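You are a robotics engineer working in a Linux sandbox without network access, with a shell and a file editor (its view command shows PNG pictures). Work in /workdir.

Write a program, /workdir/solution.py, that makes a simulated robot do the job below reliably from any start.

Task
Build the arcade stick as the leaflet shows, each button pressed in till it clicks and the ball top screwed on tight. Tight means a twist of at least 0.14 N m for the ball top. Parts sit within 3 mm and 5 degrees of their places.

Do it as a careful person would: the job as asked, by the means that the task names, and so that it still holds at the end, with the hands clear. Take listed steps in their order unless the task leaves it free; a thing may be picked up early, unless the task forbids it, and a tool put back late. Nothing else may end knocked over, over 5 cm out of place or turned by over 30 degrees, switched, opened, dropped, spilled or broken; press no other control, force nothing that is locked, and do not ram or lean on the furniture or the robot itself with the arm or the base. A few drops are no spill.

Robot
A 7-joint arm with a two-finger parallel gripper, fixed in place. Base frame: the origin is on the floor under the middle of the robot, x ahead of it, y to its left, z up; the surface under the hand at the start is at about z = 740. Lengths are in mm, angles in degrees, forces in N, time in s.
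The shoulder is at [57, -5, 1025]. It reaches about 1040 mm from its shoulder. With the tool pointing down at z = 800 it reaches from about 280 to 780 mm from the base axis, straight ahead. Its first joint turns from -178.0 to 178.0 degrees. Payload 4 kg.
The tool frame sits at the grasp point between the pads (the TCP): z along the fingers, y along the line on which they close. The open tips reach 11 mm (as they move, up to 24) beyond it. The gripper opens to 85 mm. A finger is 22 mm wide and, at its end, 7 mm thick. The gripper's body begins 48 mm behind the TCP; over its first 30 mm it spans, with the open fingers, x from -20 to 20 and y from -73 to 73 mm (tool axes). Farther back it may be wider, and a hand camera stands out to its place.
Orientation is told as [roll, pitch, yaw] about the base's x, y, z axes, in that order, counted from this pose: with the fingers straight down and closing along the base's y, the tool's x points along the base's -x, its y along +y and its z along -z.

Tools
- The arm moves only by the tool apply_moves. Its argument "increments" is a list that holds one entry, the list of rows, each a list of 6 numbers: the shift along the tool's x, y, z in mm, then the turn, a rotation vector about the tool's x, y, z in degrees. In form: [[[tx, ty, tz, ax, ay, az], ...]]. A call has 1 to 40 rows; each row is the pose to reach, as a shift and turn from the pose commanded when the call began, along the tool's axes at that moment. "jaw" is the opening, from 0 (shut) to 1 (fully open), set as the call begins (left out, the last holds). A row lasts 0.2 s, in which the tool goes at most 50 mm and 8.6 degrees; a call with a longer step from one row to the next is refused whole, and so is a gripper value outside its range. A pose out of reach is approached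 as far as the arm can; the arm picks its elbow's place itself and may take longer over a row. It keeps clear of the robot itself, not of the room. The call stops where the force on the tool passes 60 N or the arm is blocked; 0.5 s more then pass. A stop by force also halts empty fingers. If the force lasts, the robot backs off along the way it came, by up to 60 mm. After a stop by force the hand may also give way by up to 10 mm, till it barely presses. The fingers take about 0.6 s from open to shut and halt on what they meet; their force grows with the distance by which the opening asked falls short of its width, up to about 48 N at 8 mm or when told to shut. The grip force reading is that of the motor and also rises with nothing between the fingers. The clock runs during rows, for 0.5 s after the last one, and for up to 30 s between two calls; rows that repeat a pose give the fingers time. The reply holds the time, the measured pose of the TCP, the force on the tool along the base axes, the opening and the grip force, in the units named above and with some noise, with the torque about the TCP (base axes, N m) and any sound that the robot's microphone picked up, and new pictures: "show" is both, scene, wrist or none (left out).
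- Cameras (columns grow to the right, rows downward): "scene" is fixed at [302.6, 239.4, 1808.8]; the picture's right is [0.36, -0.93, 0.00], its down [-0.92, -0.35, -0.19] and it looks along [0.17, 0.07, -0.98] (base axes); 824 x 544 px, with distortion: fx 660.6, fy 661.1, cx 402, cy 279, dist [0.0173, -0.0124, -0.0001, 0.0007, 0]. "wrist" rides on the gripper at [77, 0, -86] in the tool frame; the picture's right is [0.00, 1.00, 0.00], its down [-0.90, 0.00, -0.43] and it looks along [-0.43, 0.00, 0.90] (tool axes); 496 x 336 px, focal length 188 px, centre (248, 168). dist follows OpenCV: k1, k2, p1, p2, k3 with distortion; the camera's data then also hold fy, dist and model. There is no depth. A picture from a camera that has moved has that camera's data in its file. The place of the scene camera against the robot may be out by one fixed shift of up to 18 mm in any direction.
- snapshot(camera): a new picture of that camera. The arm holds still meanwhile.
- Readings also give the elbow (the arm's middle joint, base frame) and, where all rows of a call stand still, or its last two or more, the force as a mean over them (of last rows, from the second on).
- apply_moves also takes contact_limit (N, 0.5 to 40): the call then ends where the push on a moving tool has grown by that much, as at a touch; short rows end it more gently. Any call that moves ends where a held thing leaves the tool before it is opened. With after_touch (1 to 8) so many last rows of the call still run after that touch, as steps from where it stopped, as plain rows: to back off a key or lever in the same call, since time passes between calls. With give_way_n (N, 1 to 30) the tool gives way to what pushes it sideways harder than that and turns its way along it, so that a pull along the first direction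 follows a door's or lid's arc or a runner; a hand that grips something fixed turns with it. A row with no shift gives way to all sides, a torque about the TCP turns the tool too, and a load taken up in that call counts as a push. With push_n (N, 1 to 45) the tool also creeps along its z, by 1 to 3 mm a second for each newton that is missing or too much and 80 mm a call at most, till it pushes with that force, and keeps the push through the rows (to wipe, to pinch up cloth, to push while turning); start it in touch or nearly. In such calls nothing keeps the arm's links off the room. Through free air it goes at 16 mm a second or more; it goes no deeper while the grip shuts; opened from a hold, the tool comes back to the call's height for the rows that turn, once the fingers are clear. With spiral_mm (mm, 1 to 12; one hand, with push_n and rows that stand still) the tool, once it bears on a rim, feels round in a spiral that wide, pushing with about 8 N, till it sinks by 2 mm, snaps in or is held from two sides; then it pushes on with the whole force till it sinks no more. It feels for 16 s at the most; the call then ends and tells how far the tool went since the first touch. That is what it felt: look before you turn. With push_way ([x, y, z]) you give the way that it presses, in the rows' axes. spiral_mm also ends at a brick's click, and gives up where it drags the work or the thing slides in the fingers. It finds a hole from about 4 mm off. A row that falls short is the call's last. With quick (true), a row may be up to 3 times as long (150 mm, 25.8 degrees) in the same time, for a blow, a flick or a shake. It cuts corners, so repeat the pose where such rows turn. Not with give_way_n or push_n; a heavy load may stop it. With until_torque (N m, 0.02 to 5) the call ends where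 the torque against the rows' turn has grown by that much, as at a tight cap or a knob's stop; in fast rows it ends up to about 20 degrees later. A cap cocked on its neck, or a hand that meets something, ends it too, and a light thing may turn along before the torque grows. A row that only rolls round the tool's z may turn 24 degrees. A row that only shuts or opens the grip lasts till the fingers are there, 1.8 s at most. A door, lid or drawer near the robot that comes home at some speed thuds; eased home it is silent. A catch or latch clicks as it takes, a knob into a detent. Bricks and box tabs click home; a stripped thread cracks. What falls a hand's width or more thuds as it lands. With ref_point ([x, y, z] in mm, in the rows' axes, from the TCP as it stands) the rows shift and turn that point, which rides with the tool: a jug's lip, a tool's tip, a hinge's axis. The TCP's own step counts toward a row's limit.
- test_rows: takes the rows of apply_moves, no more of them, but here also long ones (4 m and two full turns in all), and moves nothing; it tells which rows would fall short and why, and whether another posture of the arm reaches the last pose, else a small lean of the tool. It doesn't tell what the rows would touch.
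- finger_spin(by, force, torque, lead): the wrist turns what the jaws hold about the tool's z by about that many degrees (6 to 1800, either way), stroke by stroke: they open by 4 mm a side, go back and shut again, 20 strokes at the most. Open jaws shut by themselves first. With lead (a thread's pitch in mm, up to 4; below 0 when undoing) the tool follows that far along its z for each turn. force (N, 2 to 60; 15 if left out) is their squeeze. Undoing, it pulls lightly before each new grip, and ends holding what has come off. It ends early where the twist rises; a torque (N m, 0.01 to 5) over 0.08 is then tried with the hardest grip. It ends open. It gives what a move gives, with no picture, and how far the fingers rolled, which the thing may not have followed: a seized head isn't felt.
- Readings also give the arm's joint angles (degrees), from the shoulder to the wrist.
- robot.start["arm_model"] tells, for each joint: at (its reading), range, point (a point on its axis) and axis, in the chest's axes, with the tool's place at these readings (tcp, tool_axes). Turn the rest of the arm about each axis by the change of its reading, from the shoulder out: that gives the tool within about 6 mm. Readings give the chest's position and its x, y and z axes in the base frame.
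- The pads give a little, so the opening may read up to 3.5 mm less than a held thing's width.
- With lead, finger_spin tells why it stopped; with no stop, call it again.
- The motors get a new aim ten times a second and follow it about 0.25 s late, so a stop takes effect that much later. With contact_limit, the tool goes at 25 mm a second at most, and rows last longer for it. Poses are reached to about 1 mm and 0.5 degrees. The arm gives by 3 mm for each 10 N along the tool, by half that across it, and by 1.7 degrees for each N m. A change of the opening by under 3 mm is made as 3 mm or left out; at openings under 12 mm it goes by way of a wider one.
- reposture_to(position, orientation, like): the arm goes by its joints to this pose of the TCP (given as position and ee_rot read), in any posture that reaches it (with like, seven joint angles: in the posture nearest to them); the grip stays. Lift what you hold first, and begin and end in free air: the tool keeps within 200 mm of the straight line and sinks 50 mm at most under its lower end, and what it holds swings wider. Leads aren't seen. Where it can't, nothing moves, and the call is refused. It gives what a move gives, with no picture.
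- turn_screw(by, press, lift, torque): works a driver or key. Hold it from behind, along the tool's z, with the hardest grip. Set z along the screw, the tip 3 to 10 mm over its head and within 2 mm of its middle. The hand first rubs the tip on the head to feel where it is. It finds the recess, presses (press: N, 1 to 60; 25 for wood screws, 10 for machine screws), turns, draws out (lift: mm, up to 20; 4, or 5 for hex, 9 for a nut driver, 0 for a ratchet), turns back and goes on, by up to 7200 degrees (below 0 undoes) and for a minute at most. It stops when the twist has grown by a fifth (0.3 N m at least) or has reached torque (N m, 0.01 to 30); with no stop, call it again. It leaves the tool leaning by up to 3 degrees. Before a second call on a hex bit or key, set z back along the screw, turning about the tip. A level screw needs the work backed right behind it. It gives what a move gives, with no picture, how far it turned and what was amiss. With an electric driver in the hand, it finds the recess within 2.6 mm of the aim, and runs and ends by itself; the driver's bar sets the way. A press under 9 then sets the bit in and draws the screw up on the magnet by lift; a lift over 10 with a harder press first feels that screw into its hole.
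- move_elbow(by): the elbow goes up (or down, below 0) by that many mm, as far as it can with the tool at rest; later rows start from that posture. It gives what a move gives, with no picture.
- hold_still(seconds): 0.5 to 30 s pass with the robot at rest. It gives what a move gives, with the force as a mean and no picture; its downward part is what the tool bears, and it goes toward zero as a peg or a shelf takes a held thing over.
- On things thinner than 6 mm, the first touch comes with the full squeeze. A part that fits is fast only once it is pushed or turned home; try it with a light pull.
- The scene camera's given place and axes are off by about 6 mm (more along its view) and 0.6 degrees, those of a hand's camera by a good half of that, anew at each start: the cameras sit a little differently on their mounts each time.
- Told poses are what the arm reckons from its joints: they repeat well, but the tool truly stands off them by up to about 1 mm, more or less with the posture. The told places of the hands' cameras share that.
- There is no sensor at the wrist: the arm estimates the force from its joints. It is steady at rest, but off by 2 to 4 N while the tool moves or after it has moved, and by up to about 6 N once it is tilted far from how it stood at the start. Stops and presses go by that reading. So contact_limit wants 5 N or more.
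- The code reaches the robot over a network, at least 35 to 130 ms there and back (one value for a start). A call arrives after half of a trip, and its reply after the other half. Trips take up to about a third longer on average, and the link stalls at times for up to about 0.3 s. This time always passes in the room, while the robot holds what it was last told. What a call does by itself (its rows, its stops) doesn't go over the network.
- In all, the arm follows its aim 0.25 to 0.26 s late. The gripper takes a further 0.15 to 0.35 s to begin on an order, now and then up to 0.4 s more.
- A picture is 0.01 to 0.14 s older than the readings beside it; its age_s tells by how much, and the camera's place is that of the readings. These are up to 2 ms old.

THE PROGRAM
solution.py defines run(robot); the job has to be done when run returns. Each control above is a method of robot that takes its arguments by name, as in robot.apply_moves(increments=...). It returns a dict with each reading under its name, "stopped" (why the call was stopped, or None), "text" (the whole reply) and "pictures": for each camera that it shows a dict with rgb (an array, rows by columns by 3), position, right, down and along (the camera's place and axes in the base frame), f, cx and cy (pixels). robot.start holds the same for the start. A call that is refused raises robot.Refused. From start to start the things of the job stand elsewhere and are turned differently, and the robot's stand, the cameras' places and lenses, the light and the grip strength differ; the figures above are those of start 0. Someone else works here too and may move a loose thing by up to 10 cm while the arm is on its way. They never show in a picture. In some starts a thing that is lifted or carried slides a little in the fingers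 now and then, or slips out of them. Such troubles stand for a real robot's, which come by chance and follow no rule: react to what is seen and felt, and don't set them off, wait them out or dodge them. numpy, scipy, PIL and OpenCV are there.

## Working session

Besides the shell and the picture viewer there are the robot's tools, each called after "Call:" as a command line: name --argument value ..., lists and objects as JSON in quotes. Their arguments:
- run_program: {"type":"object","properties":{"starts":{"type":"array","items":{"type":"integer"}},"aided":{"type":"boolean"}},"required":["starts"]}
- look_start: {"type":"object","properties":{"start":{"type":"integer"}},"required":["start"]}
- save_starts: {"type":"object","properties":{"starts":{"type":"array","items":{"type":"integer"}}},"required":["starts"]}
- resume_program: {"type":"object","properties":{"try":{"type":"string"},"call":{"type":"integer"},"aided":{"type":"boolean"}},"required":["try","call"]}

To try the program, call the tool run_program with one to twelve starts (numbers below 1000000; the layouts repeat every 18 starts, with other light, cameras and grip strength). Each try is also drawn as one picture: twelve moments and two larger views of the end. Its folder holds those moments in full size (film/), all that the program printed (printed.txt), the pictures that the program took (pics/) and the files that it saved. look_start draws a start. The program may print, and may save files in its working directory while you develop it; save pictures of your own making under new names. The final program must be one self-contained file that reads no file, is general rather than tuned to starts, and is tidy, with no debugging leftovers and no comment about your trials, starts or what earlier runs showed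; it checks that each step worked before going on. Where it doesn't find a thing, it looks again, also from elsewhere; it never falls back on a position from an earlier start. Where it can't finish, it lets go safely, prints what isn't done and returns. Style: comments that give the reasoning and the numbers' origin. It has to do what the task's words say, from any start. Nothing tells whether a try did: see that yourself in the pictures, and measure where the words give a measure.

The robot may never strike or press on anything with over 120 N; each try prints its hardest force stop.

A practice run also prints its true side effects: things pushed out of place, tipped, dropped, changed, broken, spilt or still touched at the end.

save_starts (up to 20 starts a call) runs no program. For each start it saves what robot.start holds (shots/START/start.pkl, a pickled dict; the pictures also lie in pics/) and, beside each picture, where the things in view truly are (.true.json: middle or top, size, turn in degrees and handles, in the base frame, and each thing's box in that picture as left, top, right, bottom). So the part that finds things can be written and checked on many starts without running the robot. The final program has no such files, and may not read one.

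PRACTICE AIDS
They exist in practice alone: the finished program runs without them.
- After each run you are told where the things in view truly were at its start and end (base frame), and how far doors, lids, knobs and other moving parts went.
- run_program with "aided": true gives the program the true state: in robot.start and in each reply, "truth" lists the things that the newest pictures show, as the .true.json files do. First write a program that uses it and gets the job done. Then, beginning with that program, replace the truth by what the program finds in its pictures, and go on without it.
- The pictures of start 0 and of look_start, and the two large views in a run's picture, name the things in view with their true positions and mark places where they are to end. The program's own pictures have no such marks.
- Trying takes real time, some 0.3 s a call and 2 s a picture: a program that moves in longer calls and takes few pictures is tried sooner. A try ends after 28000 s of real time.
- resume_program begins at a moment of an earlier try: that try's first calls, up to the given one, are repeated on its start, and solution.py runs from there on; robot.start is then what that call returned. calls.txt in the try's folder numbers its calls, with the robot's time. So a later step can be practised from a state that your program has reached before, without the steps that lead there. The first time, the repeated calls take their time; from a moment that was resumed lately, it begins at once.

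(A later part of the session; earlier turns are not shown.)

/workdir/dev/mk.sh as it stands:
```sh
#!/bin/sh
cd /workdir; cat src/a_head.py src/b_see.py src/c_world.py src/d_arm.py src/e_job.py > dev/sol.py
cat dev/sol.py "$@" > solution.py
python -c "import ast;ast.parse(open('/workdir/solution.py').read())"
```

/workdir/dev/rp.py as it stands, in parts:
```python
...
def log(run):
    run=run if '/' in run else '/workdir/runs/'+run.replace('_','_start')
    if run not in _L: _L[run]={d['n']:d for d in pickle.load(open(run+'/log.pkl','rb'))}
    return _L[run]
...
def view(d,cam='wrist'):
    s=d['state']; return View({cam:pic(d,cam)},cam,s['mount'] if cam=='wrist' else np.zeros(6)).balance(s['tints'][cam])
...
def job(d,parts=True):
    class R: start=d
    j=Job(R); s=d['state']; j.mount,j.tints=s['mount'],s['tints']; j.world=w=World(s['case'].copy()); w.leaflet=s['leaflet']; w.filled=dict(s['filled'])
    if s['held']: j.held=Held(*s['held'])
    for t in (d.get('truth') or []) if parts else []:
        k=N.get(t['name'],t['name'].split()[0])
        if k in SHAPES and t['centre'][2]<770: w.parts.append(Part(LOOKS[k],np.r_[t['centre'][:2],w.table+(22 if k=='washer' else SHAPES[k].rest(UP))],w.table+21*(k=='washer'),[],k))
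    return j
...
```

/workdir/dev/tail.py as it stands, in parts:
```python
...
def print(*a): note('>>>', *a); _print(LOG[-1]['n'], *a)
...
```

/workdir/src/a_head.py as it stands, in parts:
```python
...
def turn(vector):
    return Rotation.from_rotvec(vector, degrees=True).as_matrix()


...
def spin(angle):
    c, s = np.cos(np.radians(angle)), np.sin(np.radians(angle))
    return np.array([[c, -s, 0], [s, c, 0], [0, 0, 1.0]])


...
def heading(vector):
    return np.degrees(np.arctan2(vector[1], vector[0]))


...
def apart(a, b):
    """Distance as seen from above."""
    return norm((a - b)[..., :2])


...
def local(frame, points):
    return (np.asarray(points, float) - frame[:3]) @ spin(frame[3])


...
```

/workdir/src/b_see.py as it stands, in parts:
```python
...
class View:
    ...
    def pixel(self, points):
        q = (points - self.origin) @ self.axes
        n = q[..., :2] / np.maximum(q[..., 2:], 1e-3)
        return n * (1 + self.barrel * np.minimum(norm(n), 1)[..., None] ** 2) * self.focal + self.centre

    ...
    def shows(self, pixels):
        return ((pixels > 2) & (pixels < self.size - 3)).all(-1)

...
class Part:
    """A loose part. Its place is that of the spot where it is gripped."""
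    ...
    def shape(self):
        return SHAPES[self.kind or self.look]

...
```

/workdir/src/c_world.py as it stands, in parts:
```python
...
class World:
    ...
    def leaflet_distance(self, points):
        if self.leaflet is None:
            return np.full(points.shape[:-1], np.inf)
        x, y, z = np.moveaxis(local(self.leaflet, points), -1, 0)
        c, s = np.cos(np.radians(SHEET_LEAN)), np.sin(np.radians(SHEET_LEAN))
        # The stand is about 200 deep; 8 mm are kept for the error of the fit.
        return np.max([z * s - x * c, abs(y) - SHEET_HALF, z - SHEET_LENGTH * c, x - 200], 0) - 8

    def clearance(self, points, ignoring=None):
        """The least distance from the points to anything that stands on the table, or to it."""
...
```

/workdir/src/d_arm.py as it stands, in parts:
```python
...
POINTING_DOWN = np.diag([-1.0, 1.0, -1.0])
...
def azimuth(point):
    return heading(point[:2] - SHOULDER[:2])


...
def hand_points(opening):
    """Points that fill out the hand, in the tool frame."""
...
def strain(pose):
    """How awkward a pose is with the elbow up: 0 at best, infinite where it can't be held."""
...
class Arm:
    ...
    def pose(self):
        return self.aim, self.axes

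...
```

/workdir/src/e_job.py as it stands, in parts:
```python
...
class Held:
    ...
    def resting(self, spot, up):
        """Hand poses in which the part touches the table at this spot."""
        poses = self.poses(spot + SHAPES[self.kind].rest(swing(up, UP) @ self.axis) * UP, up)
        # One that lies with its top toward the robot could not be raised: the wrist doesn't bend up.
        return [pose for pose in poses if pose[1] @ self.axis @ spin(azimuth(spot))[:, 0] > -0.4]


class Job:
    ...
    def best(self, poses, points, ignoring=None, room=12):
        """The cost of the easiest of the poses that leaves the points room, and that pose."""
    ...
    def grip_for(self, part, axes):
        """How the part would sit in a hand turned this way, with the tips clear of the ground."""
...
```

```bash
cd /workdir && sed -n 360,700p src/e_job.py
```

```text
        if self.arm.at[2] > goal[2] + 2.5 + 2 * part.flat:
            raise Mishap(f'the fingers met something on the way down to the {part.kind} part')
        if part.flat:       # only corners that are pressed on the ground catch it
            self.arm.push(8)
            self.arm.push(8, opening=0)
        self.arm.stay(5, opening=0)
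        if not width - 3.5 < self.arm.opening < part.shape.width + 2.5:
            self.arm.open(part.shape.width + 14)
            raise Mishap(f'the fingers missed the {part.kind} part')
        self.misgrips.pop()

    def grip(self, part, axes):
        if part.seen_from > 500:
            # The scene camera's place may be a few mm out. A pinch crosswise to the grip lines it up.
            across = self.plan_grip(part, [spin(angle) @ axes for angle in (90, -90)],
                                    lambda held, _: held.poses(part.at + 30 * UP))
            if across is not None:
                self.close_on(part, across)
                self.let_go(14)
        self.close_on(part, axes)
        self.world.forget(part.at, 18)
        # The fingers centre it between them; along them it stays where it stood.
        self.held = Held(part.kind, (part.at - self.arm.at) @ self.arm.axes * (1, 0, 1), part.axis @ self.arm.axes)
        self.arm.grip = self.arm.opening
        self.arm.rise(20)

    def let_go(self, by=10):
        self.held = None
        self.arm.open(self.arm.opening + by)
        self.arm.rise(30)

    def put_down(self, spot, up):
        """Sets the held part down on the table with this way of the tool frame up."""
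        held = self.held
        _, pose = self.best(held.resting(spot, up), hand_points(self.arm.opening + 6))
        if pose is None:
            raise Mishap('there is no way to set the part down')
        self.travel((pose[0] + 25 * UP, pose[1]))
        self.arm.feel((pose[0] - 8 * UP, pose[1]), 5)
        if self.arm.at[2] > pose[0][2] + 10:
            raise Mishap('the part did not get down to the table')
        at, axis = self.arm.at + self.arm.axes @ held.at, self.arm.axes @ held.axis
        self.world.expect(held.kind, at)
        if held.kind == 'ball' and self.ball is not None:
            self.ball = at, axis
        self.let_go()

    def set_aside(self, part):
        """Moves a part to a clear spot, and on the way raises its axis as far as that can be done."""
        tilt = angle_between(part.axis, UP)
        anyhow = [tool_axes(part.at, twist, lean) for twist in TWISTS for lean in range(-50, 51, 10)]
        # To raise it the fingers have to close along the hinge of that turn.
        along = [spin(heading(part.axis) + side) @ POINTING_DOWN @ turn((0, lean, 0))
                 for side in (0, 180) for lean in range(-55, 56, 5)] if 12 < tilt < 168 else anyhow
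        choices = [(rest, along) for rest in part.shape.tilts if tilt - 100 < rest < tilt - 12]
        choices.append((None, anyhow if part.kind == 'ball' else along))
        for (rest, turns), spot in product(choices, self.world.clear_spots(part)[:200:40]):
            def way_up(held, axes):
                if rest is None:
                    return UP @ axes
                return min((turn((0, side * rest, 0)) @ held.axis for side in (-1, 1)), key=lambda up: up[2])

            axes = self.plan_grip(part, turns, lambda held, axes: held.resting(spot, way_up(held, axes)))
            if axes is not None:
                self.grip(part, axes)
                return self.put_down(spot, way_up(self.held, axes))
        raise Mishap(f'the {part.kind} part lies where it can not be gripped')

    def fetch(self, kind, spot, height):
        """Grips a part so that it can be put in upright at this spot and height on the case."""
        for _ in range(7):
            part = self.locate(kind)
            if kind == 'ball':
                if apart(part.at, SHOULDER) > 680:      # too far out to be seen from all sides
                    self.ball = None
                    self.set_aside(part)
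                    continue
                part.axis = self.ball_axis(part)
                self.ball = part.at, part.axis
            if angle_between(part.axis, UP) > 12 or part.at[2] - part.floor < 10 and kind in BUTTONS:
                self.set_aside(part)
                continue
            # The wrist has to spin the ball about its thread, so that is gripped straight.
            leans = [0] if kind == 'ball' else [-20, 20] if part.flat else range(-20, 21, 5)
            target = place(self.world.case, spot + height * UP)
            axes = self.plan_grip(part, [tool_axes(part.at, t, lean) for t, lean in product(TWISTS, leans)],
                                  lambda held, _: held.poses(target))
            if axes is not None:
                return self.grip(part, axes)
            self.set_aside(part)
        raise Mishap(f'the {kind} part could not be made ready')

    # ---- putting in

    def line_up(self, spot, entry, seat):
        """Carries the held part over a spot on the case, which is measured on the way.

        Entry and seat are the heights of its gripping place over the panel as it enters and as
        it is let go. Returns the hand's axes.
        """
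        points = hand_points(self.arm.opening + 6)
        for _ in range(3):
            _, pose = self.best(self.held.poses(place(self.world.case, spot + seat * UP)), points)
            if pose is None:
                raise Mishap('the place on the case is out of reach')
            # Short of the spot by this much, the part does not hide it from the camera.
            at = pose[0] + (entry - seat + 14) * UP - 25 * unit(pose[1][:, 0] * (1, 1, 0))
            while self.world.clearance(self.body(self.arm.opening) @ pose[1].T + at) < 6:
                at = at + 5 * UP
            self.travel((at, pose[1]), show='wrist')
            view = self.view()
            case = track_case(view, self.world.case, self.world.empty, spot, True)
            if case is not None:
                self.world.case = case
                return pose[1]
            self.find_case_again()
        raise Mishap('the place on the case could not be measured')

    def put_in(self, spot, mouth, depth, enough):
        """Lowers the held part by a depth past the mouth of its place, or by enough at least."""
        entry = mouth + SHAPES[self.held.kind].rest(UP)
        for _ in range(3):
            axes = self.line_up(spot, entry, entry - depth)
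            start = place(self.world.case, spot + entry * UP) - axes @ self.held.at
            self.travel((start + 8 * UP, axes))
            caught = np.inf
            while self.arm.at[2] < caught - 1.5:        # for as long as it gets on
                self.arm.feel((np.r_[self.arm.aim[:2], start[2] - depth], axes), 8)
                if start[2] - self.arm.at[2] >= enough:
                    return
                caught = self.arm.at[2]
                self.arm.push(9, spiral_mm=4)
            self.arm.go((np.r_[self.arm.aim[:2], start[2] + 18], self.arm.axes), 10)
        raise Mishap(f'the {self.held.kind} part does not go in')

    def tip_drop(self):
        """How far the lowest corner of the fingers lies under the held part's gripping place."""
        beyond = fingertip(self.arm.opening) - self.held.at[2]
        return max(-np.dot((side - self.held.at[0], 0, beyond), self.held.axis) for side in (-HALF_FINGER, HALF_FINGER))

    def press(self, hole):
        """Presses a button that sits in its hole till it clicks."""
        top = place(self.world.case, HOLES[hole] + SEATED_TOP * UP)
        twist = posture(self.arm.pose)[3]
        for lean in range(0, 31, 5):
            axes = [tool_axes(top, t, lean) for t in (twist, 0)]
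            # A leaning finger presses with its lower edge, so that edge goes over the middle.
            edge = np.array([-min(lean, 9), 0, fingertip(0)])
            poses = [(top - a @ edge, a) for a in axes]
            poses = [pose for pose in poses if strain((pose[0] + 25 * UP, pose[1])) < np.inf
                     and self.world.clearance(hand_points(0) @ pose[1].T + pose[0] + 10 * UP) > 5]
            if poses:
                break
        else:
            raise Mishap('the button is out of reach')
        at, axes = poses[0]
        self.travel((at + 24 * UP, axes))
        self.arm.stay(3, opening=0)
        self.arm.feel((at - 12 * UP, axes))
        if self.arm.at[2] < at[2] - 4:
            raise Mishap('there is no button in the hole')
        if self.arm.at[2] > at[2] + 15:
            raise Mishap('the button stands on the panel')
        for force in (25, 35, 45):
            if not self.arm.clicked:
                self.arm.push(force)
        if not self.arm.clicked:        # the last few newtons, short of the arm's own stop at 60
            self.arm.stay(1)
            self.arm.go((self.arm.at - 4 * UP, self.arm.axes), 1, contact_limit=10)
        self.arm.rise(55)               # the arm gives under the press, by up to half of this
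        if not self.arm.clicked:
            raise Mishap('the button did not click')

    def mount_button(self, hole, kind, again):
        sits = False
        if again:
            view = self.look_at(place(self.world.case, HOLES[hole]), 80)
            sits = view and shows_button(view, self.world.case, hole, kind)
        if not sits:
            self.fetch(kind, HOLES[hole], 13)
            self.arm.clicked = False
            # The tips stop short of the buttons next to it; it drops the rest of the way.
            depth = max(SHAPES[kind].rest(UP) - self.tip_drop() - 8, 4.5)
            self.put_in(HOLES[hole], 0, depth, 3)
            self.let_go(6)
        self.world.forget(place(self.world.case, HOLES[hole]), 15)
        self.press(hole)
        self.world.filled[hole] = kind

    def look_at_shaft(self):
        """A slanting view of the shaft, with the case measured in it."""
        for _ in range(3):
            foot = place(self.world.case, SHAFT)
            poses = [(foot + 62 * UP + 45 * unit(axes[:, 0] * (1, 1, 0)), axes)
                     for axes in (tool_axes(foot, twist, -12) for twist in TWISTS)]
            _, pose = self.best(poses, hand_points(FULL_OPENING))
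            if pose is not None:
                self.travel(pose, FULL_OPENING, 'wrist')
                view = self.view()
                case = track_case(view, self.world.case, [], SHAFT, False)
                if case is not None:
                    self.world.case = case
                    return view
            self.find_case_again()
        raise Mishap('the shaft can not be looked at')

    def on_shaft(self, kind):
        view = self.look_at_shaft()
        if kind == 'sleeve':        # the bare shaft is not black at all
            return sleeve_width(view, self.world.case) > 4
        return washer_share(view, self.world.case) > 0.85

    def slide_down(self):
        """Pushes down whatever hangs on the sleeve, with a finger on either side of it."""
        foot, opening = place(self.world.case, SHAFT), 20
        poses = Held('washer', fingertip(opening) * UP, -UP).poses(foot + 5 * UP)
        _, pose = self.best(poses, hand_points(opening))
        if pose is not None:
            self.travel((pose[0] + (STUD_TOP + 15) * UP, pose[1]), opening)
            self.arm.feel((pose[0] - 3 * UP, pose[1]))
            self.arm.rise(STUD_TOP + 15)

    def thread_on(self, kind, past):
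        """Fetches the sleeve or the washer and lets it go on the shaft, under this height."""
        rest = SHAPES[kind].rest(UP)
        self.world.wanted.add(kind)
        self.fetch(kind, SHAFT, rest + 8)
        depth = STUD_TOP - max(self.tip_drop() + 2.5 - rest, 1.5)
        self.put_in(SHAFT, STUD_TOP, depth, STUD_TOP - past)
        self.let_go()

    def mount_sleeve(self, again):
        if not (again and self.on_shaft('sleeve')):
            self.thread_on('sleeve', 12)
            if not self.on_shaft('sleeve'):
                raise Mishap('the sleeve is not on the shaft')
        self.world.wanted.discard('sleeve')

    def mount_washer(self, again):
        if again:
            self.slide_down()
            self.mount_sleeve(again)        # a jammed washer can draw the sleeve off
        if not (again and self.on_shaft('washer')):
            self.thread_on('washer', SLEEVE_TOP - 4)
            if not self.on_shaft('washer'):
                raise Mishap('the washer does not lie flat round the shaft')
        self.world.wanted.discard('washer')

    def ball_height(self):
        """How high the ball's middle is over the panel; None if it is not on the shaft."""
        view, foot = self.look_at_shaft(), place(self.world.case, SHAFT)
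        image, guess = likeness(view, 'red'), foot + (BALL_SEAT + 3) * UP
        for pixels in patches(image > 0, 400):
            if norm(pixels.mean(0) - view.pixel(guess)) < 15:
                ball = Part('red', guess, 0, [(view.origin, trace(view, image, pixels))], 'ball')
                return fit_outlines(ball, ball.shape, lambda x: (foot + x[0] * UP, UP), [BALL_SEAT])[1][2] - foot[2]
        return None

    def mount_ball(self, again):
        height = self.ball_height() if again else None
        if height is None:
            self.fetch('ball', SHAFT, BALL_SEAT + 5)
            self.put_in(SHAFT, STUD_TOP, 6, 1.5)
            self.held, self.arm.grip, self.ball = None, None, None
        else:
            width = SHAPES['ball'].width
            ball = Held('ball', (fingertip(width) - SHAPES['ball'].bite) * UP, -UP)
            at, axes = self.best(ball.poses(place(self.world.case, SHAFT + height * UP)), hand_points(width))[1]
            self.travel((at + 35 * UP, axes), width + 14)
            self.arm.feel((at, axes))
        # The thread has a pitch of 1 mm and takes six turns; a call does about two.
        for _ in range(6):
            self.arm.take(self.robot.finger_spin(by=1800, force=20, torque=BALL_TORQUE, lead=1.0))
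            if 'torque' in str(self.arm.reply['stopped']):
                break
        else:
            raise Mishap('the ball does not get tight')
        self.arm.rise(45)
        height = self.ball_height()
        if height is None or height > BALL_SEAT + 2.5:
            raise Mishap('the ball is not screwed home')

    # ---- the whole

    def recover(self):
        """After a mishap: gets the hand empty and off everything."""
        lost = self.held if self.arm.grip is None else None
        if lost:
            self.held, self.ball = None, None
            at = self.arm.at + self.arm.axes @ lost.at
            at[2] = self.world.floor(at) + 15
            self.world.dropped.add(LOOKS[lost.kind])
            self.world.expect(lost.kind, at)
        self.arm.rise(40)
        if self.held:
            here = Part(LOOKS[self.held.kind], self.arm.at, self.world.table, [])
            self.put_down(self.world.clear_spots(here)[0], self.held.axis)

    def attempt(self, name, step, *arguments):
        for number in range(ATTEMPTS):
            try:
                if number:
                    self.recover()
                return step(*arguments, again=number > 0)
            except (Mishap, self.robot.Refused) as trouble:
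                print(f'{name}: {trouble}')
        raise Unfinished(f'{name} failed {ATTEMPTS} times')

    def survey(self):
        """Gets to know the case, the leaflet and the table. Returns the big buttons' colours."""
        views = self.calibrate()
        colours = self.read_leaflet()
        self.world.note(self.scene(self.robot.start))
        for view in views:
            self.world.note(view, FULL_OPENING)
        self.world.note(self.scene())
        return colours

    def build(self):
        self.steps = [(f'button {hole + 1} ({kind})', self.mount_button, hole, kind)
                      for hole, kind in enumerate(['white'] * 3 + self.survey())]
        self.steps += [('sleeve', self.mount_sleeve), ('washer', self.mount_washer), ('ball', self.mount_ball)]
        while self.steps:
            self.attempt(*self.steps[0])
            del self.steps[0]
        self.arm.rise(40)


def run(robot):
    job = Job(robot)
    try:
        job.build()
        print('The arcade stick is built.')
    except (Unfinished, Mishap, robot.Refused) as trouble:
        print(f'Not finished: {trouble}')
```

```bash
cd /workdir && cat dev/tail.py dev/drop.py dev/rp.py dev/f.sh dev/pics.py dev/sum.sh; cat /tmp/ed.py; ls; ls runs* tries* 2>/dev/null | tail -40
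```

```text
# ======== development logging only
import pickle, inspect, time, traceback, copy, zlib
np.set_printoptions(precision=1, suppress=True, linewidth=250)
LOG, TXT, JOB = [], [], []
def note(*a): TXT.append(' '.join(str(x) for x in a))
class Proxy:
    def __init__(s, r): s.r, s.start, s.Refused, s.n, s.truth = r, r.start, r.Refused, 0, r.start.get('truth'); s.keep('start', {}, r.start)
    def keep(s, name, kw, rep):
        tag = '/'.join(f.function for f in inspect.stack(0)[::-1] if f.function not in ('run','_run','keep','call','build','attempt','follow','<module>','wrapped','__init__') and 'solution' in f.filename or False)
        j = JOB[0] if JOB else None
        d = {k: v for k, v in rep.items() if k not in ('pictures', 'text')}
        d.update(n=s.n, tag=tag, name=name, kw={k: v for k, v in kw.items() if k != 'increments'})
        if rep.get('pictures'):
            d['pictures'] = {c: {**p, 'rgb': cv2.imencode('.png', p['rgb'])[1]} for c, p in rep['pictures'].items()}
            if j: d['state'] = copy.deepcopy(dict(mount=j.mount, tints=j.tints, held=j.held and (j.held.kind, j.held.at, j.held.axis), case=j.world and j.world.case, leaflet=j.world and j.world.leaflet, filled=j.world and j.world.filled))
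        if rep.get('truth'): s.truth = rep['truth']
        LOG.append(d)
        if name not in ('start', 'snapshot'):
            ex = {k: v for k, v in rep.items() if k in ('heard', 'fingers rolled', 'the tool went since the first touch') or 'reach' in k}
            note(' ', s.n, rep['time_s'], '/'.join(tag.split('/')[-4:]), rep['position'], 'F', rep['wrist_force'], 'w', rep['gripper_width'], 'q', [round(q) for q in rep['joint angles']][2:], (rep['stopped'] or '')[:70], ex or '')
    def __getattr__(s, name):
        def call(**kw):
            rep = getattr(s.r, name)(**kw); s.n += 1; s.keep(name, kw, rep); return rep
        return call
def near(job, at):
    T = [t for t in job.robot.truth or [] if 'case' not in t['name'] and 'block' not in t['name']]
    if not T: return ''
    t = min(T, key=lambda t: apart(np.array(t['centre']), at))
    return f"TRUE {t['name']} d={np.array(t['centre']) - at} tilt {t['tilt']} yaw {t['yaw']}"
def watch(owner, name, say):
    f = getattr(owner, name) if owner else globals()[name]
    def wrapped(*a, **k):
        r = f(*a, **k); note(name.upper(), say(r, *a)); return r
    setattr(owner, name, wrapped) if owner else globals().__setitem__(name, wrapped)
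watch(None, 'fit_part', lambda r, p: f'{p.kind} {p.at} {p.axis} views {len(p.outlines)} misfit {r[0]:.2f} lead {r[1]:.2f} {near(JOB[0], p.at)}')
watch(Job, 'look_again', lambda r, j, p: f'{p.kind} {p.at} {near(j, p.at)}')
watch(None, 'calibrate', lambda r, *a: f'{r[0].round(2).tolist()} {r[1]} {r[2]:.2f} {len(a[0])}')
watch(None, 'track_case', lambda r, v, c, *a: f'{r} {None if r is None else r - c} ' + str([(t["centre"], t["yaw"]) for t in JOB[0].robot.truth or [] if 'case' in t['name']]))
watch(None, 'find_leaflet', lambda r, *a: f'{r[0]} {r[1]:.2f}')
watch(None, 'read_colours', lambda r, *a: r)
watch(None, 'find_thread', lambda r, *a: f'az {heading(r[0]):.0f} el {np.degrees(np.arcsin(r[0][2])):.0f} {r[1]:.2f}')
watch(Job, 'ball_axis', lambda r, j, b: f'az {heading(r):.0f} tilt {angle_between(r, UP):.0f} {near(j, b.at)}')
watch(Job, 'line_up', lambda r, j, *a: f'{j.held} {posture((j.arm.at, r))[3:]} HELD {j.arm.at + j.arm.axes @ j.held.at} {near(j, j.arm.at + j.arm.axes @ j.held.at)}')
watch(Job, 'grip', lambda r, j, p, ax: f'{p.kind} r {apart(p.at, SHOULDER):.0f} {posture((p.at, ax))[3:]}')
watch(None, 'sleeve_width', lambda r, *a: f'{r:.1f}')
watch(None, 'washer_share', lambda r, *a: f'{r:.2f}')
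watch(None, 'shows_button', lambda r, *a: f'{r} {a[2:]}')
watch(Job, 'ball_height', lambda r, *a: f'{r}')
_init = Job.__init__
def _i(s, r): JOB.append(s); s.world = s.held = None; _init(s, r)
Job.__init__ = _i
_print = print
def print(*a): note('>>>', *a); _print(LOG[-1]['n'], *a)
_run = run
def run(robot):
    try: _run(Proxy(robot))
    except Exception: print(traceback.format_exc()[-500:])
    finally:
        pickle.dump(LOG, open('log.pkl', 'wb')); open('log.txt', 'w').write('\n'.join(TXT))


DROP = dict(white=.4, red=.2, yellow=.2, green=.2, blue=.2, sleeve=.6, washer=.6, ball=0.)
_follow, RNG, DONE = Arm.follow, [], {}
def follow(self, poses, *a, **k):
    j = JOB[0]
    if j.held and any(f.function == 'line_up' for f in inspect.stack(0)) and id(j.held) not in DONE:
        if not RNG: RNG.append(np.random.default_rng(int(abs(j.robot.start['position'][0]) * 10 + abs(j.robot.start['position'][1]) * 1000)))
        rng = RNG[0]; step = j.steps[0][0]; DONE[id(j.held)] = j.held
        if step not in DONE and rng.random() < DROP[j.held.kind]:
            DONE[step] = 1
            n = rng.integers(2, len(poses) + 1); _follow(self, poses[:n])
            lean = rng.choice([0, 25, 45, 45])
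            if lean:
                at, ax = self.pose; pose = (at + 20 * UP, ax @ turn((0, lean, 0)))
                if strain(pose) < np.inf and j.world.clearance(j.body(60) @ pose[1].T + pose[0]) > 8: _follow(self, route(self.pose, pose, 20))
            self.grip = None; self.stay(3, opening=self.opening + 14); self.stay(3, opening=0)
            raise Mishap(f'INJECTED drop lean {lean}')
    return _follow(self, poses, *a, **k)
Arm.follow = follow
import sys,pickle,copy; sys.path.insert(0,'/workdir/dev')
from sol import *
np.set_printoptions(precision=1,suppress=True,linewidth=200)
_L={}
def log(run):
    run=run if '/' in run else '/workdir/runs/'+run.replace('_','_start')
    if run not in _L: _L[run]={d['n']:d for d in pickle.load(open(run+'/log.pkl','rb'))}
    return _L[run]
def pic(d,cam='wrist'):
    p=dict(d['pictures'][cam]); p['rgb']=cv2.imdecode(p['rgb'],1); return p
def view(d,cam='wrist'):
    s=d['state']; return View({cam:pic(d,cam)},cam,s['mount'] if cam=='wrist' else np.zeros(6)).balance(s['tints'][cam])
N={'ball top':'ball','shaft sleeve':'sleeve','dust washer':'washer'}
def job(d,parts=True):
    class R: start=d
    j=Job(R); s=d['state']; j.mount,j.tints=s['mount'],s['tints']; j.world=w=World(s['case'].copy()); w.leaflet=s['leaflet']; w.filled=dict(s['filled'])
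    if s['held']: j.held=Held(*s['held'])
    for t in (d.get('truth') or []) if parts else []:
        k=N.get(t['name'],t['name'].split()[0])
        if k in SHAPES and t['centre'][2]<770: w.parts.append(Part(LOOKS[k],np.r_[t['centre'][:2],w.table+(22 if k=='washer' else SHAPES[k].rest(UP))],w.table+21*(k=='washer'),[],k))
    return j
def axes_of(d): return Rotation.from_euler('xyz',d['ee_rot'],degrees=True).as_matrix()@POINTING_DOWN
#!/bin/sh
# f.sh run from to [width]
awk -v a=$2 -v b=$3 '{ if ($1 ~ /^[0-9]+$/) n=$1; if (n>=a && n<=b) print }' /workdir/runs/$(echo $1 | sed 's/_/_start/')/log.txt | sed -E -e 's/^ +//; s/^([0-9]+) [0-9.]+ [a-z_]+\//\1 /; s/F \[[^,]*,[^,]*, ([^]]*)\]/F \1/; s/ q \[[^]]*\]//; s/look_at\/travel/look/; s/stopped in row [0-9]+: //; s/; the commanded.*//; s/the force on the tool changed.*/TOUCH/; s/\[\(\[.*//' | cut -c1-${4:-150}
import sys, pickle, numpy as np, cv2
# pics.py out scale cols crop(x0,y0,x1,y1|-) run:n[:cam] ...
out, sc, cols, crop = sys.argv[1], float(sys.argv[2]), int(sys.argv[3]), sys.argv[4]
ims=[]; C={}
for a in sys.argv[5:]:
    p=a.split(':'); run=p[0] if '/' in p[0] else 'runs/'+p[0].replace('_','_start')
    if run not in C: C[run]={d['n']:d for d in pickle.load(open(run+'/log.pkl','rb'))}
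    for n in p[1].split(','):
        n=int(n)
        while 'pictures' not in C[run][n]: n+=1
        d=C[run][n]; cam=p[2] if len(p)>2 else list(d['pictures'])[-1]
        im=cv2.imdecode(d['pictures'][cam]['rgb'],1)[...,::-1].copy()
        if crop!='-': x0,y0,x1,y1=map(int,crop.split(',')); im=im[y0:y1,x0:x1]
        im=cv2.resize(im,None,fx=sc,fy=sc,interpolation=cv2.INTER_CUBIC)
        cv2.putText(im,f'{p[0][-10:]}:{n}',(3,14),0,0.45,(0,255,255),1); ims.append(im)
H=max(i.shape[0] for i in ims); W=max(i.shape[1] for i in ims)
S=np.zeros((H*-(-len(ims)//cols),W*cols,3),np.uint8)
for k,i in enumerate(ims): S[k//cols*H:k//cols*H+i.shape[0],k%cols*W:k%cols*W+i.shape[1]]=i
cv2.imwrite(out,S)
#!/bin/sh
for d in "$@"; do echo "== $d"; grep -E 'LINE_UP|>>>|TRACK_CASE None' $d/log.txt | sed -E 's/LINE_UP Held.kind=//; s/, at=.*HELD//; s/TRUE//' | cut -c1-150; done
import re
def sub(f, a, b, n=1):
    s = open('/workdir/src/' + f).read()
    assert s.count(a) >= 1, (f, a)
    assert n != 1 or s.count(a) == 1, (f, a, s.count(a))
    open('/workdir/src/' + f, 'w').write(s.replace(a, b))
def between(f, a, b, new):
    s = open('/workdir/src/' + f).read()
    i = s.index(a); j = s.index(b, i) if b else len(s)
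    open('/workdir/src/' + f, 'w').write(s[:i] + new + s[j:])
dev
pics
py
runs
shots
solution.py
src
start0
008_start11
011_start0
012_start0
013_start1
013_start11
013_start14
013_start3
014_start10
014_start11
014_start12
014_start13
014_start14
014_start2
014_start4
014_start5
014_start6
014_start7
014_start8
014_start9
015_start0
015_start11
015_start13
015_start14
015_start15
015_start16
015_start17
015_start2
015_start5
015_start7
017_start17
018_start17
019_start0
019_start13
019_start14
019_start15
019_start16
019_start17
019_start2
019_start69
019_start7
```

```bash
cd /workdir && grep -n '>>>' runs/019_start13/log.txt | tail -12; grep -E 'FIT_PART sleeve|GRIP sleeve' runs/019_start13/log.txt | cut -c1-170 | head -30
```

```text
98:>>> button 4 (red): INJECTED drop lean 45
283:>>> button 9 (blue): INJECTED drop lean 45
393:>>> sleeve: INJECTED drop lean 45
539:>>> sleeve: the sleeve part could not be made ready
674:>>> sleeve: the sleeve part could not be made ready
813:>>> sleeve: the sleeve part could not be made ready
961:>>> sleeve: the sleeve part could not be made ready
1098:>>> sleeve: the sleeve part could not be made ready
1099:>>> Not finished: sleeve failed 6 times
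FIT_PART sleeve [175.8 684.7 758.5] [0. 0. 1.] views 1 misfit 0.22 lead 0.61 TRUE shaft sleeve d=[ 1.2  0.3 -5.5] tilt 0 yaw -153.0
GRIP sleeve r 694 [0. 0. 0.]
FIT_PART sleeve [298.5 574.8 744.9] [-0.9  0.5  0. ] views 1 misfit 0.44 lead 0.98 TRUE shaft sleeve d=[ 6.5 -3.8  1.1] tilt 90 yaw -119.0
FIT_PART sleeve [310.5 568.1 744.9] [ 0.9 -0.5  0. ] views 2 misfit 0.41 lead 1.09 TRUE shaft sleeve d=[-5.5  2.9  1.1] tilt 90 yaw -119.0
GRIP sleeve r 621 [-95.5  -5.    0.5]
FIT_PART sleeve [242.8 569.3 744.9] [0.3 1.  0. ] views 1 misfit 0.33 lead 0.38 TRUE shaft sleeve d=[-1.8 -7.3  1.1] tilt 90 yaw 165.0
FIT_PART sleeve [243.2 569.4 744.9] [0.3 1.  0. ] views 2 misfit 0.68 lead 0.68 TRUE shaft sleeve d=[-2.2 -7.4  1.1] tilt 90 yaw 165.0
FIT_PART sleeve [242.8 569.3 744.9] [0.3 1.  0. ] views 1 misfit 0.33 lead 0.38 TRUE shaft sleeve d=[-1.8 -7.3  1.1] tilt 90 yaw 165.0
FIT_PART sleeve [242.6 569.3 744.9] [0.3 1.  0. ] views 2 misfit 0.36 lead 0.73 TRUE shaft sleeve d=[-1.6 -7.3  1.1] tilt 90 yaw 165.0
GRIP sleeve r 598 [2.4 0.  0. ]
FIT_PART sleeve [241.7 571.8 744.9] [0.1 1.  0. ] views 1 misfit 0.70 lead 0.90 TRUE shaft sleeve d=[-2.7 -7.8  1.1] tilt 90 yaw 166.0
FIT_PART sleeve [240.7 570.7 744.9] [0.2 1.  0. ] views 2 misfit 0.71 lead 0.90 TRUE shaft sleeve d=[-1.7 -6.7  1.1] tilt 90 yaw 166.0
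FIT_PART sleeve [240.3 570.8 744.9] [0.2 1.  0. ] views 1 misfit 0.40 lead 0.86 TRUE shaft sleeve d=[-1.3 -6.8  1.1] tilt 90 yaw 166.0
FIT_PART sleeve [240.  570.5 744.9] [0.2 1.  0. ] views 2 misfit 0.51 lead 0.97 TRUE shaft sleeve d=[-1.  -6.5  1.1] tilt 90 yaw 166.0
GRIP sleeve r 598 [3.7 0.  0. ]
FIT_PART sleeve [239.7 570.7 744.9] [0.2 1.  0. ] views 1 misfit 0.31 lead 0.54 TRUE shaft sleeve d=[-1.7 -6.7  1.1] tilt 90 yaw 167.0
FIT_PART sleeve [239.9 570.6 744.9] [0.2 1.  0. ] views 2 misfit 0.61 lead 0.78 TRUE shaft sleeve d=[-1.9 -6.6  1.1] tilt 90 yaw 167.0
FIT_PART sleeve [239.7 570.7 744.9] [0.2 1.  0. ] views 1 misfit 0.31 lead 0.54 TRUE shaft sleeve d=[-1.7 -6.7  1.1] tilt 90 yaw 167.0
FIT_PART sleeve [239.5 570.6 744.9] [0.2 1.  0. ] views 2 misfit 0.33 lead 0.80 TRUE shaft sleeve d=[-1.5 -6.6  1.1] tilt 90 yaw 167.0
GRIP sleeve r 599 [3.9 0.  0. ]
FIT_PART sleeve [240.1 570.4 744.9] [0.2 1.  0. ] views 1 misfit 0.33 lead 0.36 TRUE shaft sleeve d=[-1.1 -7.4  1.1] tilt 90 yaw 166.0
FIT_PART sleeve [240.5 570.4 744.9] [0.2 1.  0. ] views 2 misfit 0.67 lead 0.69 TRUE shaft sleeve d=[-1.5 -7.4  1.1] tilt 90 yaw 166.0
FIT_PART sleeve [240.1 570.4 744.9] [0.2 1.  0. ] views 1 misfit 0.33 lead 0.36 TRUE shaft sleeve d=[-1.1 -7.4  1.1] tilt 90 yaw 166.0
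FIT_PART sleeve [239.9 570.4 744.9] [0.2 1.  0. ] views 2 misfit 0.33 lead 0.73 TRUE shaft sleeve d=[-0.9 -7.4  1.1] tilt 90 yaw 166.0
GRIP sleeve r 598 [3.9 0.  0. ]
FIT_PART sleeve [241.7 571.1 744.9] [0.1 1.  0. ] views 1 misfit 0.69 lead 0.88 TRUE shaft sleeve d=[-2.7 -8.1  1.1] tilt 90 yaw 166.0
FIT_PART sleeve [240.5 570.2 744.9] [0.2 1.  0. ] views 2 misfit 0.72 lead 0.89 TRUE shaft sleeve d=[-1.5 -7.2  1.1] tilt 90 yaw 166.0
FIT_PART sleeve [240.  570.3 744.9] [0.2 1.  0. ] views 1 misfit 0.39 lead 0.87 TRUE shaft sleeve d=[-1.  -7.3  1.1] tilt 90 yaw 166.0
FIT_PART sleeve [239.7 570.  744.9] [0.2 1.  0. ] views 2 misfit 0.49 lead 1.00 TRUE shaft sleeve d=[-0.7 -7.   1.1] tilt 90 yaw 166.0
GRIP sleeve r 598 [3.7 0.  0. ]
```

```bash
cd /workdir && for s in 14 17 69 15 16 2 0 7; do echo == $s; cat runs/019_start$s/printed.txt | cut -c1-110 | tail -14; done
```

```text
== 14
51 button 3 (white): INJECTED drop lean 45
147 button 8 (green): INJECTED drop lean 25
162 button 8 (green): the button is out of reach
164 button 8 (green): the button is out of reach
166 button 8 (green): the button is out of reach
168 button 8 (green): the button is out of reach
170 button 8 (green): the button is out of reach
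170 Not finished: button 8 (green) failed 6 times
== 17
21 button 1 (white): INJECTED drop lean 45
77 button 1 (white): the button is out of reach
79 button 1 (white): the button is out of reach
81 button 1 (white): the button is out of reach
83 button 1 (white): the button is out of reach
85 button 1 (white): the button is out of reach
85 Not finished: button 1 (white) failed 6 times
== 69
55 button 3 (white): INJECTED drop lean 45
68 button 3 (white): the fingers missed the white part
81 button 3 (white): the fingers missed the white part
95 button 3 (white): the fingers missed the white part
108 button 3 (white): the fingers missed the white part
129 button 3 (white): the button stands on the panel
129 Not finished: button 3 (white) failed 6 times
== 15
17 button 1 (white): INJECTED drop lean 45
49 button 2 (white): INJECTED drop lean 25
119 button 3 (white): no white part is to be seen
145 button 3 (white): no white part is to be seen
170 button 3 (white): no white part is to be seen
199 button 3 (white): no white part is to be seen
226 button 3 (white): no white part is to be seen
260 button 3 (white): no white part is to be seen
260 Not finished: button 3 (white) failed 6 times
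== 16
18 button 1 (white): the fingers missed the white part
158 button 5 (yellow): INJECTED drop lean 25
187 button 6 (green): the part slipped out of the fingers
194 button 6 (green): the green part is no longer where it was
222 button 7 (blue): the blue part is no longer where it was
231 button 7 (blue): the blue part is no longer where it was
238 button 7 (blue): the blue part is no longer where it was
248 button 7 (blue): the blue part is no longer where it was
263 button 7 (blue): INJECTED drop lean 0
312 button 7 (blue): the part slipped out of the fingers
312 Not finished: button 7 (blue) failed 6 times
== 2
58 button 3 (white): INJECTED drop lean 0
108 button 5 (yellow): INJECTED drop lean 25
239 sleeve: INJECTED drop lean 0
251 sleeve: the fingers missed the sleeve part
307 washer: INJECTED drop lean 0
340 washer: no sleeve part is to be seen
365 washer: no washer part is to be seen
399 washer: no sleeve part is to be seen
430 washer: the arm was stopped: stopped in row 12: the arm was blocked (hand on something outside); the comma
439 washer: the arm was stopped: stopped in row 12: the arm was blocked (hand on something outside); the comma
439 Not finished: washer failed 6 times
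== 0
18 button 1 (white): INJECTED drop lean 45
114 button 5 (yellow): INJECTED drop lean 45
221 button 10 (red): INJECTED drop lean 45
318 sleeve: INJECTED drop lean 25
341 washer: INJECTED drop lean 45
381 washer: no sleeve part is to be seen
409 washer: no sleeve part is to be seen
449 washer: no sleeve part is to be seen
487 washer: no sleeve part is to be seen
516 washer: no sleeve part is to be seen
516 Not finished: washer failed 6 times
== 7
75 button 4 (red): INJECTED drop lean 25
126 button 6 (green): INJECTED drop lean 25
240 button 11 (yellow): INJECTED drop lean 45
291 sleeve: INJECTED drop lean 45
339 The arcade stick is built.
```

```bash
cd /workdir && cat py && sh dev/mk.sh && cat > /tmp/t_sl.py <<'E'
from rp import *
L=log('019_13')
d=[x for n,x in sorted(L.items()) if 'state' in x and n>400][0]
j=job(d); w=j.world
print(w.table, w.case, [(p.kind,p.at) for p in w.parts])
w.parts=[p for p in w.parts if p.kind!='sleeve']
at=np.array([240,570,w.table+6.35])
for h in range(0,360,30):
    axis=spin(azimuth(at)+h)[:,0]
    part=Part('sleeve',at,w.table,[],'sleeve',axis)
    along = [spin(heading(part.axis) + side) @ POINTING_DOWN @ turn((0, lean, 0)) for side in (0, 180) for lean in range(-55, 56, 5)]
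    res=[]
    wide, narrow = (hand_points(part.shape.width + extra) for extra in (14, 6))
    for k,axes in enumerate(along):
        held=j.grip_for(part,axes); pose=(part.at-axes@held.at,axes)
        c1=j.best([pose],wide,part)[0]
        up=held.axis
        c2=j.best(held.resting(np.array([260,520,w.table]),up),narrow,part)[0]
        res.append((c1,c2,strain(pose),w.clearance(wide@axes.T+pose[0]), k))
    ok=[(r[4]//23, r[4]%23*5-55, round(r[0],1), round(r[1],1)) for r in res if r[0]+r[1]<np.inf]
    print(h, ok, 'grip-only', [(r[4]//23, r[4]%23*5-55) for r in res if r[0]<np.inf][::3], 'put-only', [(r[4]//23, r[4]%23*5-55) for r in res if r[1]<np.inf])
E
./py /tmp/t_sl.py
```

```text
#!/bin/sh
PYTHONPATH=/workdir/dev:$PYTHONPATH exec python "$@"
738.5315800881393 [501.9 459.4 790.5 -44.9] [('sleeve', array([239. , 563. , 758.5])), ('washer', array([314. , 672. , 760.5])), ('ball', array([344., 757., 755.]))]
0 [] grip-only [(1, -20), (1, -5), (1, 10)] put-only [(0, 40), (0, 45), (0, 50), (0, 55), (1, -55), (1, -50), (1, -45), (1, -40), (1, -35), (1, -30), (1, -25)]
30 [(1, -25, np.float64(6.8), np.float64(6.0))] grip-only [(0, -20), (1, -25), (1, -10), (1, 5), (1, 20)] put-only [(0, 40), (0, 45), (0, 50), (0, 55), (1, -55), (1, -50), (1, -45), (1, -40), (1, -35), (1, -30), (1, -25)]
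60 [(1, -35, np.float64(7.0), np.float64(4.2)), (1, -30, np.float64(6.2), np.float64(5.0)), (1, -25, np.float64(5.7), np.float64(6.0))] grip-only [(0, -25), (0, -10), (0, 5), (0, 20), (0, 35), (1, -25), (1, -10), (1, 5), (1, 20), (1, 35)] put-only [(0, 40), (0, 45), (0, 50), (0, 55), (1, -55), (1, -50), (1, -45), (1, -40), (1, -35), (1, -30), (1, -25)]
90 [(0, 40, np.float64(8.8), np.float64(3.6)), (0, 45, np.float64(14.4), np.float64(1.4)), (0, 50, np.float64(21.9), np.float64(0.8)), (0, 55, np.float64(28.6), np.float64(0.4)), (1, -50, np.float64(81.4), np.float64(2.2)), (1, -45, np.float64(13.2), np.float64(2.8)), (1, -40, np.float64(7.7), np.float64(3.4)), (1, -35, np.float64(7.0), np.float64(4.2)), (1, -30, np.float64(6.4), np.float64(5.0)), (1, -25, np.float64(5.8), np.float64(6.0))] grip-only [(0, -25), (0, -10), (0, 5), (0, 20), (0, 35), (0, 50), (1, -45), (1, -30), (1, -15), (1, 0), (1, 15), (1, 30), (1, 45)] put-only [(0, 40), (0, 45), (0, 50), (0, 55), (1, -55), (1, -50), (1, -45), (1, -40), (1, -35), (1, -30), (1, -25)]
120 [(0, 40, np.float64(8.9), np.float64(3.6)), (0, 45, np.float64(14.6), np.float64(1.4)), (0, 50, np.float64(22.1), np.float64(0.8)), (1, -50, np.float64(81.3), np.float64(2.2)), (1, -45, np.float64(13.2), np.float64(2.8)), (1, -40, np.float64(7.7), np.float64(3.4)), (1, -35, np.float64(7.0), np.float64(4.2)), (1, -30, np.float64(6.5), np.float64(5.0)), (1, -25, np.float64(6.0), np.float64(6.0))] grip-only [(0, -35), (0, -20), (0, -5), (0, 10), (0, 25), (0, 40), (1, -50), (1, -35), (1, -20), (1, -5), (1, 10), (1, 25)] put-only [(0, 40), (0, 45), (0, 50), (0, 55), (1, -55), (1, -50), (1, -45), (1, -40), (1, -35), (1, -30), (1, -25)]
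150 [] grip-only [(0, -25), (0, -10), (0, 5), (0, 20), (1, -10)] put-only [(0, 40), (0, 45), (0, 50), (0, 55), (1, -55), (1, -50), (1, -45), (1, -40), (1, -35), (1, -30), (1, -25)]
180 [] grip-only [(0, -20), (0, -5), (0, 10)] put-only [(0, 40), (0, 45), (0, 50), (0, 55), (1, -55), (1, -50), (1, -45), (1, -40), (1, -35), (1, -30), (1, -25)]
210 [] grip-only [(0, -25), (0, -10), (0, 5), (0, 20), (1, -10)] put-only [(0, 40), (0, 45), (0, 50), (0, 55), (1, -55), (1, -50), (1, -45), (1, -40), (1, -35), (1, -30), (1, -25)]
240 [(0, 40, np.float64(8.9), np.float64(3.6)), (0, 45, np.float64(89.3), np.float64(1.4)), (1, -25, np.float64(6.0), np.float64(6.0))] grip-only [(0, -35), (0, -20), (0, -5), (0, 10), (0, 25), (0, 40), (1, -20), (1, -5), (1, 10), (1, 25)] put-only [(0, 40), (0, 45), (0, 50), (0, 55), (1, -55), (1, -50), (1, -45), (1, -40), (1, -35), (1, -30), (1, -25)]
270 [(0, 40, np.float64(8.8), np.float64(3.6)), (0, 45, np.float64(89.1), np.float64(1.4)), (1, -25, np.float64(5.8), np.float64(6.0))] grip-only [(0, -50), (0, -35), (0, -20), (0, -5), (0, 10), (0, 25), (0, 40), (1, -20), (1, -5), (1, 10), (1, 25), (1, 40), (1, 55)] put-only [(0, 40), (0, 45), (0, 50), (0, 55), (1, -55), (1, -50), (1, -45), (1, -40), (1, -35), (1, -30), (1, -25)]
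300 [(1, -35, np.float64(7.0), np.float64(4.2)), (1, -30, np.float64(6.2), np.float64(5.0)), (1, -25, np.float64(5.7), np.float64(6.0))] grip-only [(0, -50), (0, -35), (0, -20), (0, -5), (0, 10), (0, 25), (1, -35), (1, -20), (1, -5), (1, 10), (1, 25), (1, 40)] put-only [(0, 40), (0, 45), (0, 50), (0, 55), (1, -55), (1, -50), (1, -45), (1, -40), (1, -35), (1, -30), (1, -25)]
330 [(1, -25, np.float64(6.8), np.float64(6.0))] grip-only [(0, -20), (1, -25), (1, -10), (1, 5), (1, 20)] put-only [(0, 40), (0, 45), (0, 50), (0, 55), (1, -55), (1, -50), (1, -45), (1, -40), (1, -35), (1, -30), (1, -25)]
```

```bash
cd /workdir && sh dev/f.sh 019_69 54 69 190; ./py dev/pics.py /tmp/a.png 1.6 2 100,40,400,300 019_69:57,60,63,72 >/dev/null
```

```text
54 line_up/travel/stay [531.8, 506.8, 850.0] F -0.2 w 41.4  
55 line_up/travel/stay [531.7, 506.8, 850.0] F -0.3 w 0.0  
>>> button 3 (white): INJECTED drop lean 45
56 rise/go [531.3, 506.6, 890.1] F -0.1 w 0.0  
57 look [659.0, 333.1, 871.3] F 0.7 w 84.7  
SHOWS_BUTTON False (2, 'white')
58 examine/look [537.4, 510.6, 824.2] F 1.3 w 84.7  
59 examine/look [554.2, 595.6, 826.1] F 1.3 w 84.7  
FIT_PART white [567.5 608.6 758.1] [0. 0. 1.] views 1 misfit 0.64 lead 0.22 TRUE white button d=[-0.5  0.4 -4.1] tilt 138 yaw -55.0
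60 examine/look [543.5, 606.9, 824.0] F 1.1 w 84.7  
FIT_PART white [568.2 608.4 758.1] [0. 0. 1.] views 2 misfit 0.85 lead 0.02 TRUE white button d=[-1.2  0.6 -4.1] tilt 138 yaw -55.0
61 examine/look [556.0, 593.8, 825.4] F 0.4 w 84.7  
FIT_PART white [567.5 608.6 758.1] [0. 0. 1.] views 3 misfit 0.79 lead 0.06 TRUE white button d=[-0.5  0.4 -4.1] tilt 138 yaw -55.0
FIT_PART white [567.2 608.7 758.1] [0. 0. 1.] views 2 misfit 0.60 lead 0.11 TRUE white button d=[-0.2  0.3 -4.1] tilt 138 yaw -55.0
62 examine/look [568.0, 586.0, 825.1] F 1.2 w 84.7  
63 examine/look [569.4, 585.0, 824.3] F 0.6 w 84.7  
FIT_PART white [567.4 608.8 758.1] [0. 0. 1.] views 3 misfit 0.82 lead 0.03 TRUE white button d=[-0.4  0.2 -4.1] tilt 138 yaw -55.0
FIT_PART white [567.2 608.7 758.1] [0. 0. 1.] views 2 misfit 0.60 lead 0.14 TRUE white button d=[-0.2  0.3 -4.1] tilt 138 yaw -55.0
64 grip/close_on/travel [564.0, 604.8, 822.2] F -0.4 w 69.9  
LOOK_AGAIN white [567.2 608.7 758.1] TRUE white button d=[-0.2  0.3 -4.1] tilt 138 yaw -55.0
65 grip/close_on/go [564.0, 604.4, 812.4] F 0.6 w 40.7  
66 close_on/feel/go [563.8, 605.0, 777.3] F 1.0 w 40.7  
67 grip/close_on/stay [563.9, 605.0, 777.7] F 1.8 w 30.0  
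68 close_on/open/stay [563.9, 605.0, 777.7] F 1.2 w 41.4  
>>> button 3 (white): the fingers missed the white part
69 rise/go [563.7, 604.8, 817.2] F -0.8 w 41.4  
```

View /tmp/a.png

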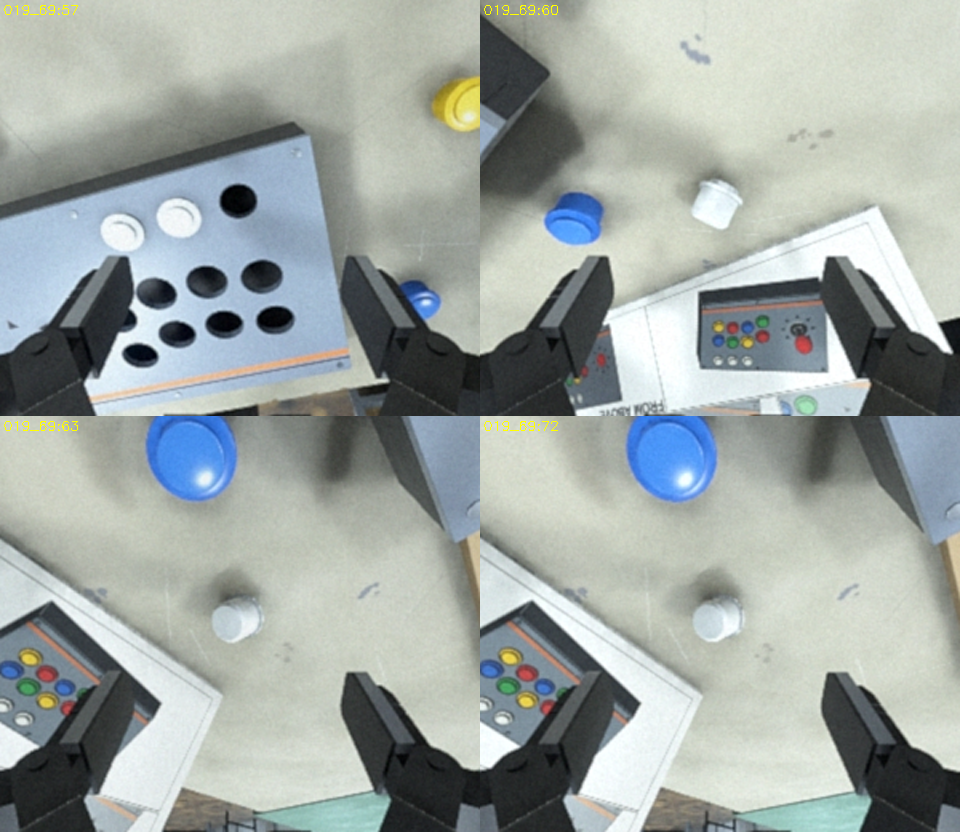

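```bash
cd /workdir && cat > /tmp/t.py <<'E'
from rp import *
L=log('019_15')
T=None
for n,d in sorted(L.items()):
    if d.get('truth'):
        t=[(np.round(x['centre']),x['tilt']) for x in d['truth'] if 'white' in x['name'] and x['centre'][2]<780]
        if str(t)!=T and n<120: print(n,d['tag'][-30:],list(d['pictures']),t); T=str(t)
d=L[max(n for n in L if n<119 and 'state' in L[n])]
print(d['state']['leaflet'], d['state']['case'])
j=job(d); print(j.world.leaflet_distance(np.array([[720,514,752.]])), local(j.world.leaflet,[720,514,752.]))
for n,d in sorted(L.items()):
    if 90<n<120 and 'state' in d:
        c=list(d['pictures'])[-1]; v=view(d,c); p=v.pixel(np.array([720,514,752.])); print(n,c,p,v.shows(p),apart(v.origin,np.array([720,514,752.])).round())
E
./py /tmp/t.py
```

```text
0  ['scene', 'wrist'] [(array([316., 512., 752.]), 0), (array([538., 617., 752.]), 0), (array([422., 716., 752.]), 0)]Traceback (most recent call last):
  File "/tmp/t.py", line 7, in <module>
    if str(t)!=T and n<120: print(n,d['tag'][-30:],list(d['pictures']),t); T=str(t)
                                                        ~^^^^^^^^^^^^
KeyError: 'pictures'
```

```bash
cd /workdir && sed -i "s/list(d\['pictures'\]),t)/t)/" /tmp/t.py && ./py /tmp/t.py | cut -c1-200
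```

```text
0  [(array([316., 512., 752.]), 0), (array([538., 617., 752.]), 0), (array([422., 716., 752.]), 0)]
14 ount_button/fetch/grip/rise/go [(array([316., 512., 752.]), 0), (array([537., 617., 771.]), 0), (array([422., 716., 752.]), 0)]
15 t_button/put_in/line_up/travel [(array([316., 512., 752.]), 0), (array([422., 716., 752.]), 0)]
26 ount_button/fetch/grip/rise/go [(array([316., 511., 772.]), 0), (array([422., 716., 752.]), 0)]
27 t_button/put_in/line_up/travel [(array([422., 716., 752.]), 0)]
45 ount_button/fetch/grip/rise/go [(array([422., 716., 772.]), 0)]
46 t_button/put_in/line_up/travel []
48 ton/put_in/line_up/travel/stay [(array([721., 515., 753.]), 83)]
49 ton/put_in/line_up/travel/stay [(array([720., 514., 753.]), 82)]
71 etch/set_aside/put_down/travel [(array([159., 510., 775.]), 2), (array([720., 514., 753.]), 82)]
72 tch/set_aside/put_down/feel/go [(array([159., 510., 753.]), 2), (array([720., 514., 753.]), 82)]
73 side/put_down/let_go/open/stay [(array([159., 510., 752.]), 0), (array([720., 514., 753.]), 82)]
81 utton/fetch/grip/close_on/stay [(array([160., 509., 752.]), 0), (array([720., 514., 753.]), 82)]
82 ount_button/fetch/grip/rise/go [(array([160., 509., 772.]), 0), (array([720., 514., 753.]), 82)]
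83 t_button/put_in/line_up/travel [(array([720., 514., 753.]), 82)]
[708.2 553.3 739.   40.6] [537.1 354.6 791.  -45.2]
[12.8] [-16.6 -37.5  13. ]
94 wrist [ 125.  -146.3] False 165.0
95 wrist [-112.3 -251.6] False 281.0
96 scene [520.2 235.6] True 984.0
97 wrist [146.7 -82.4] False 134.0
98 wrist [103.6 -22.2] False 144.0
99 wrist [ 528.4 -385.3] False 257.0
100 wrist [ 547.9 -120.8] False 283.0
101 scene [520.2 235.6] True 984.0
102 wrist [ 185.  -144.1] False 147.0
103 wrist [ 224.  -193.4] False 178.0
104 wrist [235.   78.9] True 38.0
105 wrist [444.1 107.2] True 244.0
106 wrist [587.9 188.5] False 493.0
107 wrist [694.6  43.9] False 480.0
108 wrist [ 995. -295.] False 523.0
109 wrist [ 852.3 -832.6] False 405.0
110 wrist [  190.1 -1147. ] False 359.0
111 wrist [-373.4 -696.8] False 415.0
112 wrist [-71.7 -90.1] False 304.0
113 wrist [ 37.2 122.2] True 274.0
114 wrist [-88.1 206. ] False 522.0
115 scene [520.2 235.6] True 984.0
116 wrist [ 460.3 -196.6] False 209.0
117 wrist [700.8 185.5] False 685.0
119 wrist [-188.1   75.6] False 504.0
```

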